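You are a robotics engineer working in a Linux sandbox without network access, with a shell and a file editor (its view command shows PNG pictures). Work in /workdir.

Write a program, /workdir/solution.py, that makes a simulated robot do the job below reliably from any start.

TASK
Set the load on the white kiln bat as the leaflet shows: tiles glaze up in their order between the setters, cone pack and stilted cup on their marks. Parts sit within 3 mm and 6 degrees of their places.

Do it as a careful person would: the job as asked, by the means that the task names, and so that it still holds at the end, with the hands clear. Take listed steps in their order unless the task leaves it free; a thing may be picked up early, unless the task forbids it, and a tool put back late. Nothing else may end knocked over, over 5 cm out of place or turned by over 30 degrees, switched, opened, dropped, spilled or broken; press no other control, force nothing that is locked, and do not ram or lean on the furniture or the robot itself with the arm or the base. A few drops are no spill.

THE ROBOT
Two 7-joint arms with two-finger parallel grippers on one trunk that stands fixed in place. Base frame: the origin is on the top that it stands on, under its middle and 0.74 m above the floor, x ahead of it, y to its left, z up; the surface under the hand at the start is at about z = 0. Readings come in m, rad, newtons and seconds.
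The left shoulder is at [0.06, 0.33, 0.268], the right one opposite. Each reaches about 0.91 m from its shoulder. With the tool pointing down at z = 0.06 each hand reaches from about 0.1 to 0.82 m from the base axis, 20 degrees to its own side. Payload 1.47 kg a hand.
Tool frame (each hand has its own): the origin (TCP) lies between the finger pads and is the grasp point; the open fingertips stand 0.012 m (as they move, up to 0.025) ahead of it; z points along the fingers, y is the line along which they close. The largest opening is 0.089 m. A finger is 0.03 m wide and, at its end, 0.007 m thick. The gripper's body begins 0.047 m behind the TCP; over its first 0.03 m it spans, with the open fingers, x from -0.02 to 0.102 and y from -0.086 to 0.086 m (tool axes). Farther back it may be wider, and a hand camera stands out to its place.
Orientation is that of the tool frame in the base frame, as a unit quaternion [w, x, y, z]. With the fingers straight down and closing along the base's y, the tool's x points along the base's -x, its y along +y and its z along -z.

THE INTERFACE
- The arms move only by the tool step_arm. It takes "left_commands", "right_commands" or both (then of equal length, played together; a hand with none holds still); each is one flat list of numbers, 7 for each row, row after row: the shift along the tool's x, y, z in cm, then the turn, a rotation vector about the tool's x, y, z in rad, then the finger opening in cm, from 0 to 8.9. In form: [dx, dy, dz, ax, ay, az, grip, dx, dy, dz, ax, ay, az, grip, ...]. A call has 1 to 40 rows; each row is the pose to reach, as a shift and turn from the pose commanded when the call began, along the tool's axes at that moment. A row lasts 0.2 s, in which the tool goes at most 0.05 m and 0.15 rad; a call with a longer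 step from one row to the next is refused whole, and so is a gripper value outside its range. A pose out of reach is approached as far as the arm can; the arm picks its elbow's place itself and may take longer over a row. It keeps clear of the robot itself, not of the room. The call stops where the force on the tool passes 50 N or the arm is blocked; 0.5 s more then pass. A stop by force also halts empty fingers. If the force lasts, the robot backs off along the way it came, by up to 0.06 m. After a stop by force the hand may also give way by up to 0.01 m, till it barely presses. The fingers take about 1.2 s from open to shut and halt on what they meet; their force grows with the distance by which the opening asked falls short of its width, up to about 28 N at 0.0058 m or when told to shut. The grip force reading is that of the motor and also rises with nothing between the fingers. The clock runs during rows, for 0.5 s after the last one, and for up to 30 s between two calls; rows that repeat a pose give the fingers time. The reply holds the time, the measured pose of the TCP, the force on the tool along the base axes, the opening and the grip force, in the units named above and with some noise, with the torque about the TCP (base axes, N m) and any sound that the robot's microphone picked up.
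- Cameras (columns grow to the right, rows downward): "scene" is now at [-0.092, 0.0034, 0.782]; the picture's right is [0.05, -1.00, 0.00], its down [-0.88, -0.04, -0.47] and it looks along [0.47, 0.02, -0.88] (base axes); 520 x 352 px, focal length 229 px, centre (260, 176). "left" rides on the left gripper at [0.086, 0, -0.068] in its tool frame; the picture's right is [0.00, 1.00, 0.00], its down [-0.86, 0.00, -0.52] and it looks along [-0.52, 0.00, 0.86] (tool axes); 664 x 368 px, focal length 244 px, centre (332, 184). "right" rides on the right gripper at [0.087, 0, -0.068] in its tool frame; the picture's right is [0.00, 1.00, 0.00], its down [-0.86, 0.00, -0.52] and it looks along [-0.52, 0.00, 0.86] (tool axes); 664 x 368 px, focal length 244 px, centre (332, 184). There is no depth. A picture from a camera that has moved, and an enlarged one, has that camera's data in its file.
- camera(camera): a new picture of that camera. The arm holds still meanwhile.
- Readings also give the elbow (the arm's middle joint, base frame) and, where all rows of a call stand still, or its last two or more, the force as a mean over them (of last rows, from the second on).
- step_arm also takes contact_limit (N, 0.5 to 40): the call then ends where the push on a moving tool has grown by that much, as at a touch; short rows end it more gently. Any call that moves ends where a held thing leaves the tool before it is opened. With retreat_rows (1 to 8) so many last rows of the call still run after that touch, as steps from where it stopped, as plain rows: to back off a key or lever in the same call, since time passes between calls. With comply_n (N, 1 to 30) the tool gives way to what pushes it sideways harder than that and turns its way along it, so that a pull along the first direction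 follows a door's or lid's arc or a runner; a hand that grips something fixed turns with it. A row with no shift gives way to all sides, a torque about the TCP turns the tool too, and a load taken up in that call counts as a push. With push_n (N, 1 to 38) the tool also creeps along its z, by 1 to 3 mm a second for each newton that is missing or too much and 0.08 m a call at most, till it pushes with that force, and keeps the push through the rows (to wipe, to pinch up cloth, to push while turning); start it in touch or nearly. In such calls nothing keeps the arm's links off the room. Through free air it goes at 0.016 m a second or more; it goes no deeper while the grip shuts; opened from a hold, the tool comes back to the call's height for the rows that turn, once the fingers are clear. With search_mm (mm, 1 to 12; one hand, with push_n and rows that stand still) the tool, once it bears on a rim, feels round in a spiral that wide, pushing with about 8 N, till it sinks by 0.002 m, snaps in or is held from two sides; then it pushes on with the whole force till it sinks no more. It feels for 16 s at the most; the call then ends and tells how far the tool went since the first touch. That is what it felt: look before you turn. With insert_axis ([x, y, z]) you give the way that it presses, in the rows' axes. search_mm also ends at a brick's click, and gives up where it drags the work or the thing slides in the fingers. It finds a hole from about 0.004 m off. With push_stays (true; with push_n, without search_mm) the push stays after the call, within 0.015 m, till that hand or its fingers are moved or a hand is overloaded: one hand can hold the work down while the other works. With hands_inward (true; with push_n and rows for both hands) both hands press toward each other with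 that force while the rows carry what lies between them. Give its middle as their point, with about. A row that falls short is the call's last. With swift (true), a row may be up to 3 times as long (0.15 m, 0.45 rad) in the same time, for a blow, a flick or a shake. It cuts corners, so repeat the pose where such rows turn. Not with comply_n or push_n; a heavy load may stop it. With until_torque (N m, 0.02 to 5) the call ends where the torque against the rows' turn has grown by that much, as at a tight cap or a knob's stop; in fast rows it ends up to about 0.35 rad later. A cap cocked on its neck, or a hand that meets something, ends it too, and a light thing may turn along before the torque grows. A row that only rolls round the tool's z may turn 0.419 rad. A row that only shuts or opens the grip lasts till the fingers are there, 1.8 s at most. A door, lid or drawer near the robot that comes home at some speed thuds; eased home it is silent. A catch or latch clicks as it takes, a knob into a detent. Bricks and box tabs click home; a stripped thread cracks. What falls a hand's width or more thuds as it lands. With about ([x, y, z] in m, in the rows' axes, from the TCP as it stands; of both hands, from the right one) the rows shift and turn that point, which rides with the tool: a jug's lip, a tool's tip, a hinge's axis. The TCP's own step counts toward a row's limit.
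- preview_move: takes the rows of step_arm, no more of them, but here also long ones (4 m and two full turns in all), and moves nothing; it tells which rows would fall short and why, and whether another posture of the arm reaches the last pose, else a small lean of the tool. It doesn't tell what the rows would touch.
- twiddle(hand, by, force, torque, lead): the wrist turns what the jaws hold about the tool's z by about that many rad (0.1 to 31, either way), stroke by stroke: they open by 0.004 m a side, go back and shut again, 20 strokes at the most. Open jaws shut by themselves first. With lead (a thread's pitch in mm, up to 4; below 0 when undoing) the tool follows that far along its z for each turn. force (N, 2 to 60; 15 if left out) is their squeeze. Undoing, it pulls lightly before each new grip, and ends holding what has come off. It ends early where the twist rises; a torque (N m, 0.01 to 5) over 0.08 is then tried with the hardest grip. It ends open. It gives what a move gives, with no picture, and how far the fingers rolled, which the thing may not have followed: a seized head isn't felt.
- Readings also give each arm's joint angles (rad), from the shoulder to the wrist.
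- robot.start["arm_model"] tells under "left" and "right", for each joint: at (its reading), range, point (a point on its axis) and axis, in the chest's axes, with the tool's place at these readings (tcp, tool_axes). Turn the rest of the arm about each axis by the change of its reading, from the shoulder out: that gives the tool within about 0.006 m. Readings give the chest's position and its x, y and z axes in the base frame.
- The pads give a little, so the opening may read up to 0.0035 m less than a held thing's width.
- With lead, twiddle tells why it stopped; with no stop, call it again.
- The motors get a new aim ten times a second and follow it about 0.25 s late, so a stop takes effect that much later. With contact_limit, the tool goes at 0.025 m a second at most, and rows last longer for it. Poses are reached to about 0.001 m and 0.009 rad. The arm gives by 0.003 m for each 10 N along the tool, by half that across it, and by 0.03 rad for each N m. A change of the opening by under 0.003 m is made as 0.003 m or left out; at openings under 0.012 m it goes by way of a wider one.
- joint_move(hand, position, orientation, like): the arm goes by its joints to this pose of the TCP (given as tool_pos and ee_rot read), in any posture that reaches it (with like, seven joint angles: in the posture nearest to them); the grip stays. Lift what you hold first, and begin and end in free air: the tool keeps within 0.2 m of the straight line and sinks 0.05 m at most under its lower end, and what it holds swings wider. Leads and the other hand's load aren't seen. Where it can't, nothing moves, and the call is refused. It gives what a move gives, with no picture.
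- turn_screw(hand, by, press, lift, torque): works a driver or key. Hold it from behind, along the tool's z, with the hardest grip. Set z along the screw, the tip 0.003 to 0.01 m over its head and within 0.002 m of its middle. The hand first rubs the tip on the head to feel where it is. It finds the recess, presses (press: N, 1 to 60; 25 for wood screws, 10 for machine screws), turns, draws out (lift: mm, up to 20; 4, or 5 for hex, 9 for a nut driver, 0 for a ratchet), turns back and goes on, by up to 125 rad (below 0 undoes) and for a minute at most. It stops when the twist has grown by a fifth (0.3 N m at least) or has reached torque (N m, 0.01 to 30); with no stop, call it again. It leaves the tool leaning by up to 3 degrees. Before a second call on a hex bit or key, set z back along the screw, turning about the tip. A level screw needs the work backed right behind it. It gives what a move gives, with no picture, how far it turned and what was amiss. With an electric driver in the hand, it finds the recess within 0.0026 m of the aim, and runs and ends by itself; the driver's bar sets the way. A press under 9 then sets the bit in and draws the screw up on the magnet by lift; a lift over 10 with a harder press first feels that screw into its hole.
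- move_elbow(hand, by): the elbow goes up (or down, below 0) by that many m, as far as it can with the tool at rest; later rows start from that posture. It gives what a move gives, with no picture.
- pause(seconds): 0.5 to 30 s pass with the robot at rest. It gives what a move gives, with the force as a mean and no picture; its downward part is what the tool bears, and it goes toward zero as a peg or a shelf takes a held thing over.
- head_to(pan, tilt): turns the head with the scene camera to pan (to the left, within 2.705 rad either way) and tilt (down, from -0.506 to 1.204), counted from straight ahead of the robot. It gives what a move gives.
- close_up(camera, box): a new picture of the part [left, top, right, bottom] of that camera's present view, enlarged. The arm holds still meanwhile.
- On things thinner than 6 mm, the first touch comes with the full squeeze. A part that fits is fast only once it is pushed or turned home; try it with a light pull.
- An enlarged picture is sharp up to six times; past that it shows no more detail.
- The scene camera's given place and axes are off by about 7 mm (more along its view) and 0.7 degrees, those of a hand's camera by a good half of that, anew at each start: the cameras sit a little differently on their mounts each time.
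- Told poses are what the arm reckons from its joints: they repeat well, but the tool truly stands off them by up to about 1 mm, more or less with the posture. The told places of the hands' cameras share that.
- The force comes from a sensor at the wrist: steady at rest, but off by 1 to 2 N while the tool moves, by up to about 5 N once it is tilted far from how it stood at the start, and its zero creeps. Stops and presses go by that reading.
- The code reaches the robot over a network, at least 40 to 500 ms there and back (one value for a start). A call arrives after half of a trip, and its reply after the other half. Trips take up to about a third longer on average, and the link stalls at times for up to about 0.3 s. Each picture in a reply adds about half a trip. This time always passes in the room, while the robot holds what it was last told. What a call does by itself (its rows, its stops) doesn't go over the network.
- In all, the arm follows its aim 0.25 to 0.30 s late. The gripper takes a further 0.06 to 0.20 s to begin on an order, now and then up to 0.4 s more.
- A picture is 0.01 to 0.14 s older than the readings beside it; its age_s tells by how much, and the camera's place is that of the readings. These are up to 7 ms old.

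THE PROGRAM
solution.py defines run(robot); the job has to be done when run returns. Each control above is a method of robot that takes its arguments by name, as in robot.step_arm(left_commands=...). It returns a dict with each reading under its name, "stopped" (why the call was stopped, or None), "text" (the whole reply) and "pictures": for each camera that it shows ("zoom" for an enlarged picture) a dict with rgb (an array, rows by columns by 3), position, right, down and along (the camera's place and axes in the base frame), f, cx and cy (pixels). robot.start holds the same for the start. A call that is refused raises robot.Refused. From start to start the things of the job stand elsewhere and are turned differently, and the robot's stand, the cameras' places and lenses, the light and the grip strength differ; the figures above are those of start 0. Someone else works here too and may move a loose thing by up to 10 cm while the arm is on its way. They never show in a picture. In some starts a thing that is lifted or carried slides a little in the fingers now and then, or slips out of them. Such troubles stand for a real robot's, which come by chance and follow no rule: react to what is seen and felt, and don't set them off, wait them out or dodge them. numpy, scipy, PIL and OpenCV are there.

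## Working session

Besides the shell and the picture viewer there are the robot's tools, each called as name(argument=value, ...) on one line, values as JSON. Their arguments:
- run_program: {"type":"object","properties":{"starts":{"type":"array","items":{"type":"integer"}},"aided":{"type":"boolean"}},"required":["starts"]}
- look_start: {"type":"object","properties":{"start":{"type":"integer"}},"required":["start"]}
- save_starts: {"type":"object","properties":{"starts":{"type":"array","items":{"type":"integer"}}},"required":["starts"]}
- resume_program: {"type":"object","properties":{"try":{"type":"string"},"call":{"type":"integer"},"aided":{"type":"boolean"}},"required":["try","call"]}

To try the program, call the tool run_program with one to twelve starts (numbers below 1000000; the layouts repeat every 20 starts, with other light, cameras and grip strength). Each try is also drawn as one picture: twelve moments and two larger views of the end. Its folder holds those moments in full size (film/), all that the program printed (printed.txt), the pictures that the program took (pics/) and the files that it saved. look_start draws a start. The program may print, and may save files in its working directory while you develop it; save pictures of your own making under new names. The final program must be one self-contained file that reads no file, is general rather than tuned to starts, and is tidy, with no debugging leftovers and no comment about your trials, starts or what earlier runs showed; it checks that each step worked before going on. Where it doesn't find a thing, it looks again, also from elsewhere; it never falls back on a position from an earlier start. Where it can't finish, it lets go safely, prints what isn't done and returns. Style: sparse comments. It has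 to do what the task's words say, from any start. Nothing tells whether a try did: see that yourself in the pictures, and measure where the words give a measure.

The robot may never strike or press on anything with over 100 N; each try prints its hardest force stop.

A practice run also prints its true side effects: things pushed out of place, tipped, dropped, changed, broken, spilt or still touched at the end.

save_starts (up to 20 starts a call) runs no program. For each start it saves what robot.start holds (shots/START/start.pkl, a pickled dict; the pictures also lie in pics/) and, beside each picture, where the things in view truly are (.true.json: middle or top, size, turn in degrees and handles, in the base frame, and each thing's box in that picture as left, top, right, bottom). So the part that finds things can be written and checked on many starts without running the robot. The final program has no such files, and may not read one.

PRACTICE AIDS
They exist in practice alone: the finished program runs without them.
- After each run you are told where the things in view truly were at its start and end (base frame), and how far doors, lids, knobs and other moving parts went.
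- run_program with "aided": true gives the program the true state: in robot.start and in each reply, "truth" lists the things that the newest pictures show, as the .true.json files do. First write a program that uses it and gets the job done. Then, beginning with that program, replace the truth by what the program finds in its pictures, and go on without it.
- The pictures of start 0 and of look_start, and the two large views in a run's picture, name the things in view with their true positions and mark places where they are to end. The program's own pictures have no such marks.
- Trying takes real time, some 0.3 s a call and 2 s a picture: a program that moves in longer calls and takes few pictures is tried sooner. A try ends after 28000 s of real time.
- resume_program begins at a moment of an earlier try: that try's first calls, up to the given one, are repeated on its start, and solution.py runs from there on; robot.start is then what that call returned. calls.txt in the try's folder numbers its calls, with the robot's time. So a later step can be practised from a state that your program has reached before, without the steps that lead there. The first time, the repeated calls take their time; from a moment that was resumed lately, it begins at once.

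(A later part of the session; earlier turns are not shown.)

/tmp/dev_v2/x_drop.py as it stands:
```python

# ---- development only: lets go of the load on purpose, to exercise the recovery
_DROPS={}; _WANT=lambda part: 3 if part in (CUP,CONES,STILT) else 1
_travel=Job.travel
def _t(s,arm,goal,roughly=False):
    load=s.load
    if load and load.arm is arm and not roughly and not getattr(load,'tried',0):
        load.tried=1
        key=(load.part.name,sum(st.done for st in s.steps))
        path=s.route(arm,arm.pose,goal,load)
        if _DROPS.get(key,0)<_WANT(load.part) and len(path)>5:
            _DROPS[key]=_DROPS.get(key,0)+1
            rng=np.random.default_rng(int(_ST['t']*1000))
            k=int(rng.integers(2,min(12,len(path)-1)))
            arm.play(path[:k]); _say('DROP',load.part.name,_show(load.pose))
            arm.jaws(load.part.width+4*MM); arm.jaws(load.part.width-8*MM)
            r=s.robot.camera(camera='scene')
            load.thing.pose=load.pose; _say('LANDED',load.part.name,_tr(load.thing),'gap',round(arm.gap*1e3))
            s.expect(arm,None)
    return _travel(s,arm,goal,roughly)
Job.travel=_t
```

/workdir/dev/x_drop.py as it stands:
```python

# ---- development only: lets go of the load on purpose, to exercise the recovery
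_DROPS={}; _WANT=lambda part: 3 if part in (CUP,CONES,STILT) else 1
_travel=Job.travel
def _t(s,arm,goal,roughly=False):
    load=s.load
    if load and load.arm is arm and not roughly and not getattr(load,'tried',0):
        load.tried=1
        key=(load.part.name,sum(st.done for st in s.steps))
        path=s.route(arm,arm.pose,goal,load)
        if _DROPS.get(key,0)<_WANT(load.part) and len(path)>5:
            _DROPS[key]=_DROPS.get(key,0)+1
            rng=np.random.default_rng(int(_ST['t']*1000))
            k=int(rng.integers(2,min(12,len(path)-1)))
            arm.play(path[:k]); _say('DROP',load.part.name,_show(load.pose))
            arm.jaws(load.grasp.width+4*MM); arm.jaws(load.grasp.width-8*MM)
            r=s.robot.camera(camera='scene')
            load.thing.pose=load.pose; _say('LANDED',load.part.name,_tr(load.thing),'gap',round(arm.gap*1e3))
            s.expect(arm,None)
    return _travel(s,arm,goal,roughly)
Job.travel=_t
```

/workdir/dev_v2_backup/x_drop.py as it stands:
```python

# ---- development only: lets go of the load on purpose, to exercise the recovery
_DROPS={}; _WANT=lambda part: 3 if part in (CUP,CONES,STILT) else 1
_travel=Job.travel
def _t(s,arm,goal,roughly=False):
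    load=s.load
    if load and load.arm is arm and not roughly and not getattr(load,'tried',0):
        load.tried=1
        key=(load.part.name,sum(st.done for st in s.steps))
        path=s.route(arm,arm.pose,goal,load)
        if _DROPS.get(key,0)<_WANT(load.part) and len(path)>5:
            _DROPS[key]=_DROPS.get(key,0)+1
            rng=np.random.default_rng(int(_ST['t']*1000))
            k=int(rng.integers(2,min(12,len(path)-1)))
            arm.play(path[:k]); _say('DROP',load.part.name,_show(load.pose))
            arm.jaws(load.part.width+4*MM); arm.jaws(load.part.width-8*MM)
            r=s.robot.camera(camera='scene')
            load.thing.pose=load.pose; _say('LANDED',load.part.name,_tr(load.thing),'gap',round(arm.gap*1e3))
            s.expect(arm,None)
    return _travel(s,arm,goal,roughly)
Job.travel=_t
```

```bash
        self.setbacks, tidy = [], True
        for _ in range(14):
            try:
                if not tidy:
                    self.recover()
                tidy = True
                if action(*args):
                    return
            except (Mishap, self.robot.Refused) as mishap:
                print(f'At the {name}: {mishap}.')
                tidy = False
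        raise Stuck(f'gave up on the {name}')

    def do(self):
        self.persist('start', self.clear_hands)
        self.steps = steps_for(self.find_bat_and_leaflet())
        for arm in self.arms:
            self.persist(f'{arm.name} camera', self.calibrate, arm)
        self.persist('survey', self.survey)
        for count, step in enumerate(self.steps, 1):
            self.persist(step.part.name, self.advance, self.steps[:count])
        self.doubtful = True
        self.persist('last check', self.advance, self.steps)


def run(robot):
    job = Job(robot)
    try:
        job.do()
        print('The load is set.')
    except Stuck as trouble:
        undone = ', '.join(step.part.name for step in job.steps if not step.done)
        print(f'Stopped: {trouble}. Not done: {undone or ("the last check" if job.steps else "the whole load")}.')
    try:
        job.persist('clearing of the hands', job.clear_hands)
    except Stuck as trouble:
        print(f'Stopped: {trouble}.')
E
python3 - <<'E'
def sub(path, pairs):
    s=open(path).read()
    for a,b in pairs:
        assert s.count(a)==1,(path,a[:60],s.count(a))
        s=s.replace(a,b)
    open(path,'w').write(s)
sub('/workdir/dev/x_log.py',[
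("def fit(view,part,T,give=LEVEL,reach=5*MM,blinds=()):\n    R=_fit(view,part,T,give,reach,blinds)\n    _REC","def fit(view,part,T,give=LEVEL,reach=5*MM,blinds=(),more_views=()):\n    R=_fit(view,part,T,give,reach,blinds,more_views)\n    if not more_views: _REC"),
("""G{_show(a.grasp)} o{np.round(np.array(a.opening)*1e3)} {yaw_of(a.at_pick)/DEG:.0f}->{yaw_of(a.at_goal)/DEG:.0f})\"""","""G{_show(a.grasp.pose)} o{a.pick.opening*1e3:.0f},{a.put.opening*1e3:.0f} {_show(a.pick.tool)}->{_show(a.put.tool)})\""""),
("    if isinstance(a,(list,tuple)): return '['+' '.join(map(_arg,a))+']'","    if isinstance(a,Part): return a.name\n    if isinstance(a,(list,tuple)): return f'[{len(a)} items]' if len(a)>2 and not isinstance(a[0],Thing) else '['+' '.join(map(_arg,a))+']'"),
("_trace('hunt',","_trace('survey',"),
("_trace('approach'); _trace('detour');","_tri=triangulate\ndef triangulate(*a):\n    r=_tri(*a); _say('TRI',len(a[0]),'views',_show(r[0]),round(r[1],2)); return r\n_trace('retrace',lambda s,a,r,p:_arg(s.things[-1])+_tr(s.things[-1]) if r else ''); _trace('find_again'); _trace('set_aside'); _trace('put_back')\n_trace('approach'); _trace('make_way');"),
("_v(a[1].grasp@inv(s.load.grip))","_v(a[1].grasp.pose@inv(s.load.grip))"),
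("'SEAT '+t.part.name+_show(t.thing.seat)+' err %.1fmm %.1fdeg'%tuple(np.divide(t.error(t.thing.seat),(MM,DEG)))","('SEAT ' if t.done else 'MISS ')+t.part.name+_show(inv(s.bat.pose)@t.thing.pose)+' err %.1fmm %.1fdeg'%tuple(np.divide(t.error(inv(s.bat.pose)@t.thing.pose),(MM,DEG)))"),
])
sub('/workdir/dev/x_drop.py',[("arm.jaws(load.part.width+4*MM); arm.jaws(load.part.width-8*MM)","arm.jaws(load.grasp.width+4*MM); arm.jaws(load.grasp.width-8*MM)")])
E
cat > dev/t9.py <<'E'
exec(open('/workdir/dev/dbg.py').read())
class R: pass
def job(s):
    r=R(); r.start=pickle.load(open(f'shots/{s}/start.pkl','rb')); j=Job(r)
    for a in j.arms: a.parked=True
    for t in json.load(open(f'shots/{s}/pics/000_scene.true.json'))['things']:
        p,T=truepose(t)
        if p is BAT: j.bat=Thing(p,T)
        elif p: j.things.append(Thing(p,T))
        elif 'leaflet' in t['name']: j.leaflet=flat(*t['centre'][:2],0,(t['yaw']+90)*DEG)@frame((-.0965,0,0))
    j.steps=steps_for(GLAZES); return j
if __name__=='__main__':
  for p in (TILES['blue'],SETTER,CONES,STILT,CUP): print(p.name,len(grasps(p)),len(grasps(p,True)))
  for s in range(20):
    j=job(s); out=[]; t0=time.time()
    for st in j.steps:
        g=j.bat.pose@st.place; th=min(j.loose(st.part),key=lambda t:apart(t.pose,g)); plan=lambda T:j.easiest(j.choices(th,T,[g],grasps(th.part))); p=plan(th.pose)
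        if not p:
            q=j.easiest(j.choices(th,th.pose,[T for T in j.spots(th) if plan(T)],grasps(th.part,True))); out.append(f'DETOUR {show(q.put.pose)}'); th.pose=q.put.pose; p=plan(th.pose)
        out.append(f"{st.part.name[:3]}:{p.arm.name[0]}{p.cost:.0f}"+('L' if tilt_of(p.grasp.pose@POINT_DOWN)>.1 else '')+('n' if min(p.pick.opening,p.put.opening)<st.part.width+.01 else ''))
        if st.part not in TILES.values(): j.vacated.append(th.pose)
        th.seat=st.place; th.pose=g; st.thing=th
    print(s,' '.join(out),round(time.time()-t0,1))
E
./build.sh; python3 dev/t9.py
```

```text
1658 solution.py
blue tile 3 27
setter 5 27
cone pack 6 108
stilt 2 2
cup 3 9
0 blu:r1 set:r2 yel:l1 set:l2 gre:l1 set:l1 pin:l1 con:l2 sti:r3 cup:r2 1.0
1 blu:r1 set:r2 yel:r1 set:l1 gre:l1 set:l1 pin:l1 con:l2 sti:r3 cup:r2 1.0
2 blu:r1 set:l1 yel:l1 set:l1 gre:l1 set:r1 pin:l1 con:l2 sti:l4 cup:r2 0.9
3 blu:r1 set:l1 yel:l1 set:l2 gre:l1 set:r1 pin:l1 con:l2 sti:r3 cup:r2 1.0
4 blu:r1 set:l1 yel:l1 set:l1 gre:l1 set:l3 pin:l1 con:l4 sti:r3 cup:r2 1.0
5 blu:r1 set:l1 yel:l1 set:l2 gre:l1 set:r1 pin:l1 con:l1 sti:r3 cup:r2 0.9
6 blu:r1 set:r2 yel:r1 set:l2 gre:l1 set:r1 pin:l1 con:l2 sti:r3 cup:r2 1.0
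7 blu:r1 set:r2 yel:l1 set:l1 gre:l1 set:l1 pin:l1 con:l1 sti:r3 cup:r2 0.9
8 blu:r1 set:l1 yel:r1 set:l2 gre:l1 set:r1 pin:l1 con:l3 sti:r3 cup:r2 0.9
9 blu:r1 set:r2 yel:r1 set:l1 gre:l1 set:l1 pin:l1 con:l2 sti:r3 cup:r2 1.0
10 blu:r1 set:l1 yel:l1 set:l1 gre:l1 set:l3 pin:l1 con:r1 sti:r3 cup:r1 0.9
11 blu:r1 set:r2 yel:r1 set:l1 gre:l1 set:l1 pin:l1 con:l2 sti:r3 cup:r2 0.9
12 blu:r1 set:r1 yel:l1 set:l2 gre:l1 set:l2 pin:l1 con:r2 sti:r3 cup:r2 0.9
13 blu:r1 set:l2 yel:l1 set:l2 gre:l1 set:r1 pin:l1 con:l1 sti:r3 cup:r1 0.9
14 blu:r1 set:r1 yel:r1 set:l2 gre:l1 set:l1 pin:l1 con:r3 sti:r4 cup:r1 1.0
15 blu:r1 set:r2 yel:l1 set:l1 gre:l1 set:l1 pin:l1 con:l2 sti:r3 cup:r2 0.9
16 blu:r1 set:r2 yel:r1 set:l1 gre:l1 set:r1 pin:l1 con:l2 sti:r3 cup:r2 1.0
17 blu:r1 set:r2 yel:l1 set:l2 gre:l1 set:l1 pin:l1 DETOUR (229.0,-225.0,12.0) yaw 4.0 tilt 0.0 con:l3 sti:r3 cup:r2 6.4
18 blu:r1 set:r6L yel:r1 set:l3 gre:l2 set:r1 pin:r1 con:l2 sti:r3 cup:r2 0.9
19 blu:r1 set:r2 yel:l1 set:l1 gre:l1 set:r1 pin:l1 con:r3 sti:r3 cup:r2 0.9
```

```bash
cd /workdir; cat dev/p[0-9]_*.py dev/x_log.py dev/x_drop.py > solution.py; cat > dev/drops.sh <<'E'
#!/bin/bash
cd /workdir; for d in $(ls -d runs/$1_start* | sort -t t -k3 -n); do echo "== $d"; grep -E "LANDED|< retrace|> set_aside|> make_way|> put_back|\] +! (attempt|review|find_again)|MISS|ELBOW|REFUSED" $d/log.txt | sed -E -e 's/^\[ *([0-9]+) +[0-9.]+\] */\1 /' -e 's/ t0\.0\)/)/g' | cut -c1-${2:-140}; done
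E
chmod +x dev/drops.sh
```

```text
(no output)
```

run_program(starts=[1,5,9,14], aided=true)

```text
start 1: the program ran to its end; ended at 1481 s after 752 calls; force stops 0; side effects: none; picture: runs/018_start1/film.png
truly, at the start (base frame, m): test kiln bat middle [0.249, 0.021, 0.022], turned -84.0 degrees; blue unfired tile middle [0.401, -0.083, 0.026], turned -84.0 degrees; tile setter middle [0.208, 0.258, 0.035], turned -80.0 degrees; yellow unfired tile middle [0.393, -0.004, 0.026], turned -84.0 degrees; tile setter middle [0.336, 0.282, 0.035], turned -90.0 degrees; green unfired tile middle [0.376, 0.155, 0.026], turned -84.0 degrees; tile setter middle [0.259, -0.219, 0.035], turned -79.0 degrees; pink unfired tile middle [0.384, 0.076, 0.026], turned -84.0 degrees; witness cone pack middle [0.421, -0.167, 0.041], turned -84.0 degrees; three point stilt middle [0.352, -0.174, 0.02], turned -84.0 degrees; teal unfired cup middle [0.407, -0.254, 0.036], turned -84.0 degrees; kiln load leaflet middle [0.59, 0.046, 0.133], turned -91.0 degrees; kiln load ware board middle [0.301, 0.027, 0.01], turned -84.0 degrees; teal t-shirt middle [0.268, -0.465, 0.035], its own corners (two of the hem, then the upper outer ends) [[0.188, -0.459, 0.002], [0.267, -0.439, 0.001], [0.286, -0.563, 0.001], [0.208, -0.391, 0.003]], the middle of its top edge [0.361, -0.517, 0.002], 18% lying open
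truly, at the end (base frame, m): test kiln bat middle [0.239, 0.024, 0.022], turned -88.0 degrees; blue unfired tile middle [0.237, 0.077, 0.034], turned -88.0 degrees; tile setter middle [0.237, 0.08, 0.045], turned -88.0 degrees; yellow unfired tile middle [0.238, 0.079, 0.07], turned -88.0 degrees; tile setter middle [0.237, 0.079, 0.081], turned -88.0 degrees; green unfired tile middle [0.238, 0.079, 0.106], turned -88.0 degrees; tile setter middle [0.238, 0.079, 0.117], turned -88.0 degrees; pink unfired tile middle [0.237, 0.079, 0.142], turned -87.0 degrees; witness cone pack middle [0.279, -0.043, 0.057], turned -86.0 degrees; three point stilt middle [0.259, -0.113, 0.03], turned 19.0 degrees; teal unfired cup middle [0.421, -0.167, 0.036], turned -51.0 degrees; teal t-shirt middle [0.268, -0.465, 0.035], its own corners (two of the hem, then the upper outer ends) [[0.188, -0.459, 0.002], [0.267, -0.439, 0.001], [0.286, -0.563, 0.001], [0.208, -0.391, 0.003]], the middle of its top edge [0.361, -0.517, 0.002], 18% lying open; blue towel middle [0.327, 0.491, 0.019], its own corners [[0.384, 0.573, 0.001], [0.434, 0.426, 0.002], [0.338, 0.416, 0.029], [0.213, 0.531, 0.001]], 25% lying open; folded teal t-shirt middle [0.105, -0.718, 0.031], turned -89.0 degrees; folded teal t-shirt middle [0.114, -0.713, 0.01], turned -91.0 degrees
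At the blue tile: the blue tile slipped out of the fingers.
At the setter: the setter slipped out of the fingers.
At the setter: the setter slipped out of the fingers.
At the yellow tile: the yellow tile slipped out of the fingers.
At the setter: the setter slipped out of the fingers.
At the green tile: the green tile slipped out of the fingers.
At the setter: the setter slipped out of the fingers.
At the pink tile: the pink tile slipped out of the fingers.
At the cone pack: the cone pack slipped out of the fingers.
At the cone pack: the cone pack slipped out of the fingers.
At the cone pack: the cone pack slipped out of the fingers.
At the stilt: the stilt slipped out of the fingers.
At the stilt: the stilt slipped out of the fingers.
At the stilt: the stilt slipped out of the fingers.
At the stilt: the cup slipped out of the fingers.
At the stilt: the cup slipped out of the fingers.
At the stilt: the cup slipped out of the fingers.
At the stilt: the cup slipped out of the fingers.
Stopped: gave up on the stilt. Not done: stilt, cup.
calls 752 sim 1481s real 718s

start 5: the program ran to its end; ended at 1357 s after 708 calls; force stops 0; side effects: none; picture: runs/018_start5/film.png
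truly, at the start (base frame, m): test kiln bat middle [0.307, 0.13, 0.022], turned -92.0 degrees; blue unfired tile middle [0.442, 0.005, 0.026], turned -92.0 degrees; tile setter middle [0.301, 0.371, 0.035], turned -88.0 degrees; yellow unfired tile middle [0.446, 0.085, 0.026], turned -92.0 degrees; tile setter middle [0.452, 0.418, 0.035], turned -15.0 degrees; green unfired tile middle [0.452, 0.245, 0.026], turned -92.0 degrees; tile setter middle [0.282, -0.109, 0.035], turned -87.0 degrees; pink unfired tile middle [0.449, 0.165, 0.026], turned -92.0 degrees; witness cone pack middle [0.449, -0.08, 0.041], turned -92.0 degrees; three point stilt middle [0.38, -0.078, 0.02], turned -92.0 degrees; teal unfired cup middle [0.423, -0.164, 0.036], turned -92.0 degrees; kiln load leaflet middle [0.627, 0.088, 0.133], turned -89.0 degrees; kiln load ware board middle [0.359, 0.128, 0.01], turned -92.0 degrees
truly, at the end (base frame, m): test kiln bat middle [0.307, 0.13, 0.022], turned -92.0 degrees; blue unfired tile middle [0.309, 0.185, 0.034], turned -92.0 degrees; tile setter middle [0.31, 0.185, 0.045], turned -92.0 degrees; yellow unfired tile middle [0.309, 0.187, 0.07], turned -92.0 degrees; tile setter middle [0.309, 0.185, 0.081], turned -92.0 degrees; green unfired tile middle [0.309, 0.186, 0.106], turned -93.0 degrees; tile setter middle [0.309, 0.185, 0.117], turned -93.0 degrees; pink unfired tile middle [0.309, 0.185, 0.142], turned -93.0 degrees; witness cone pack middle [0.341, 0.06, 0.057], turned -92.0 degrees; three point stilt middle [0.348, -0.014, 0.027], turned -49.0 degrees; teal unfired cup middle [0.424, -0.167, 0.036], turned -85.0 degrees; blue towel middle [0.377, 0.591, 0.019], its own corners [[0.434, 0.673, 0.001], [0.484, 0.526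, 0.002], [0.388, 0.516, 0.029], [0.263, 0.631, 0.001]], 25% lying open; folded teal t-shirt middle [0.155, -0.618, 0.031], turned -89.0 degrees; teal t-shirt middle [0.318, -0.365, 0.035], its own corners (two of the hem, then the upper outer ends) [[0.238, -0.359, 0.002], [0.317, -0.339, 0.001], [0.336, -0.463, 0.001], [0.258, -0.292, 0.003]], the middle of its top edge [0.411, -0.417, 0.002], 18% lying open; folded teal t-shirt middle [0.163, -0.613, 0.01], turned -91.0 degrees
At the blue tile: the blue tile slipped out of the fingers.
At the setter: the setter slipped out of the fingers.
At the yellow tile: the yellow tile slipped out of the fingers.
At the setter: the setter slipped out of the fingers.
At the green tile: the green tile slipped out of the fingers.
At the setter: the setter slipped out of the fingers.
At the pink tile: the pink tile slipped out of the fingers.
At the cone pack: the cone pack slipped out of the fingers.
At the cone pack: the cone pack slipped out of the fingers.
At the cone pack: the cone pack slipped out of the fingers.
At the stilt: the stilt slipped out of the fingers.
At the stilt: the cup slipped out of the fingers.
The cone pack sits 1.2 mm and 179.6 degrees off.
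At the stilt: the cup slipped out of the fingers.
At the stilt: the cup slipped out of the fingers.
Stopped: gave up on the stilt. Not done: stilt, cup.
calls 708 sim 1357s real 664s

start 9: the program ran to its end; ended at 4190 s after 1416 calls; force stops 0; side effects: none; picture: runs/018_start9/film.png
truly, at the start (base frame, m): test kiln bat middle [0.258, 0.031, 0.022], turned -88.0 degrees; blue unfired tile middle [0.403, -0.083, 0.026], turned -88.0 degrees; tile setter middle [0.224, 0.236, 0.035], turned 27.0 degrees; yellow unfired tile middle [0.4, -0.003, 0.026], turned -88.0 degrees; tile setter middle [0.363, 0.285, 0.035], turned -94.0 degrees; green unfired tile middle [0.394, 0.156, 0.026], turned -88.0 degrees; tile setter middle [0.251, -0.209, 0.035], turned -83.0 degrees; pink unfired tile middle [0.397, 0.076, 0.026], turned -88.0 degrees; witness cone pack middle [0.416, -0.168, 0.041], turned -88.0 degrees; three point stilt middle [0.347, -0.17, 0.02], turned -88.0 degrees; teal unfired cup middle [0.388, -0.264, 0.036], turned 152.0 degrees; kiln load ware board middle [0.31, 0.033, 0.01], turned -88.0 degrees; kiln load leaflet middle [0.581, -0.04, 0.133], turned -93.0 degrees; teal t-shirt middle [0.268, -0.465, 0.035], its own corners (two of the hem, then the upper outer ends) [[0.188, -0.459, 0.002], [0.267, -0.439, 0.001], [0.286, -0.563, 0.001], [0.208, -0.392, 0.003]], the middle of its top edge [0.361, -0.517, 0.002], 18% lying open
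truly, at the end (base frame, m): test kiln bat middle [0.258, 0.031, 0.022], turned -88.0 degrees; blue unfired tile middle [0.257, 0.085, 0.034], turned -88.0 degrees; tile setter middle [0.256, 0.086, 0.045], turned 92.0 degrees; yellow unfired tile middle [0.256, 0.085, 0.07], turned 3.0 degrees; tile setter middle [0.257, 0.085, 0.081], turned -88.0 degrees; green unfired tile middle [0.353, 0.097, 0.029], turned -101.0 degrees; tile setter middle [0.251, -0.209, 0.035], turned -83.0 degrees; pink unfired tile middle [0.397, 0.076, 0.026], turned -87.0 degrees; witness cone pack middle [0.416, -0.168, 0.041], turned -88.0 degrees; three point stilt middle [0.347, -0.17, 0.02], turned -88.0 degrees; teal unfired cup middle [0.388, -0.264, 0.036], turned 152.0 degrees; teal t-shirt middle [0.268, -0.465, 0.035], its own corners (two of the hem, then the upper outer ends) [[0.188, -0.459, 0.002], [0.267, -0.439, 0.001], [0.286, -0.563, 0.001], [0.208, -0.392, 0.003]], the middle of its top edge [0.361, -0.517, 0.002], 18% lying open; blue towel middle [0.327, 0.491, 0.019], its own corners [[0.384, 0.573, 0.001], [0.434, 0.426, 0.002], [0.338, 0.416, 0.029], [0.213, 0.531, 0.001]], 25% lying open; folded teal t-shirt middle [0.105, -0.718, 0.031], turned -89.0 degrees; folded teal t-shirt middle [0.113, -0.713, 0.01], turned -91.0 degrees
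At the blue tile: the blue tile slipped out of the fingers.
At the setter: the setter slipped out of the fingers.
At the yellow tile: the yellow tile slipped out of the fingers.
At the yellow tile: the fingers did not close on the yellow tile.
At the setter: the setter slipped out of the fingers.
At the green tile: the green tile slipped out of the fingers.
At the green tile: the green tile was not found.
At the green tile: the green tile was not found.
At the green tile: the green tile was not found.
At the green tile: the green tile was not found.
At the green tile: the green tile was not found.
At the green tile: the green tile was not found.
At the green tile: the green tile was not found.
At the green tile: the green tile was not found.
At the green tile: the green tile was not found.
At the green tile: the green tile was not found.
At the green tile: the green tile was not found.
At the green tile: the green tile was not found.
At the green tile: the green tile was not found.
Stopped: gave up on the green tile. Not done: green tile, setter, pink tile, cone pack, stilt, cup.
calls 1416 sim 4190s real 1971s

start 14: the program ran to its end; ended at 1184 s after 500 calls; force stops 0; side effects: none; picture: runs/018_start14/film.png
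truly, at the start (base frame, m): test kiln bat middle [0.282, 0.135, 0.022], turned 116.0 degrees; blue unfired tile middle [0.439, 0.011, 0.026], turned -89.0 degrees; tile setter middle [0.277, 0.368, 0.035], turned -85.0 degrees; yellow unfired tile middle [0.438, 0.091, 0.026], turned -89.0 degrees; tile setter middle [0.398, 0.423, 0.035], turned 79.0 degrees; green unfired tile middle [0.435, 0.251, 0.026], turned -89.0 degrees; tile setter middle [0.286, -0.112, 0.035], turned -84.0 degrees; pink unfired tile middle [0.437, 0.171, 0.026], turned -89.0 degrees; witness cone pack middle [0.451, -0.074, 0.041], turned -89.0 degrees; three point stilt middle [0.382, -0.075, 0.02], turned -89.0 degrees; teal unfired cup middle [0.429, -0.159, 0.036], turned -89.0 degrees; kiln load leaflet middle [0.631, 0.131, 0.133], turned -86.0 degrees; kiln load ware board middle [0.349, 0.129, 0.01], turned -89.0 degrees
truly, at the end (base frame, m): test kiln bat middle [0.282, 0.135, 0.022], turned 116.0 degrees; blue unfired tile middle [0.307, 0.086, 0.034], turned -64.0 degrees; tile setter middle [0.307, 0.085, 0.081], turned -64.0 degrees; yellow unfired tile middle [0.307, 0.086, 0.07], turned -64.0 degrees; green unfired tile middle [0.372, 0.164, 0.037], turned -33.0 degrees; tile setter middle [0.307, 0.086, 0.045], turned -64.0 degrees; pink unfired tile middle [0.285, -0.113, 0.018], turned -129.0 degrees; witness cone pack middle [0.451, -0.074, 0.041], turned -89.0 degrees; three point stilt middle [0.383, -0.076, 0.02], turned -88.0 degrees; teal unfired cup middle [0.429, -0.159, 0.036], turned -89.0 degrees; blue towel middle [0.377, 0.591, 0.019], its own corners [[0.434, 0.673, 0.001], [0.484, 0.526, 0.002], [0.388, 0.516, 0.029], [0.263, 0.631, 0.001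]], 25% lying open; folded teal t-shirt middle [0.155, -0.618, 0.031], turned -89.0 degrees; teal t-shirt middle [0.318, -0.365, 0.035], its own corners (two of the hem, then the upper outer ends) [[0.238, -0.359, 0.002], [0.317, -0.339, 0.001], [0.336, -0.463, 0.001], [0.258, -0.291, 0.003]], the middle of its top edge [0.411, -0.417, 0.002], 18% lying open; folded teal t-shirt middle [0.164, -0.613, 0.01], turned -91.0 degrees
At the blue tile: the blue tile slipped out of the fingers.
At the setter: the setter slipped out of the fingers.
At the yellow tile: the yellow tile slipped out of the fingers.
At the setter: the setter slipped out of the fingers.
At the green tile: the green tile slipped out of the fingers.
At the green tile: the pink tile slipped out of the fingers.
At the green tile: the stilt slipped out of the fingers.
At the green tile: the stilt slipped out of the fingers.
At the green tile: the stilt slipped out of the fingers.
Stopped: gave up on the green tile. Not done: green tile, setter, pink tile, cone pack, stilt, cup.
calls 500 sim 1184s real 504s
```

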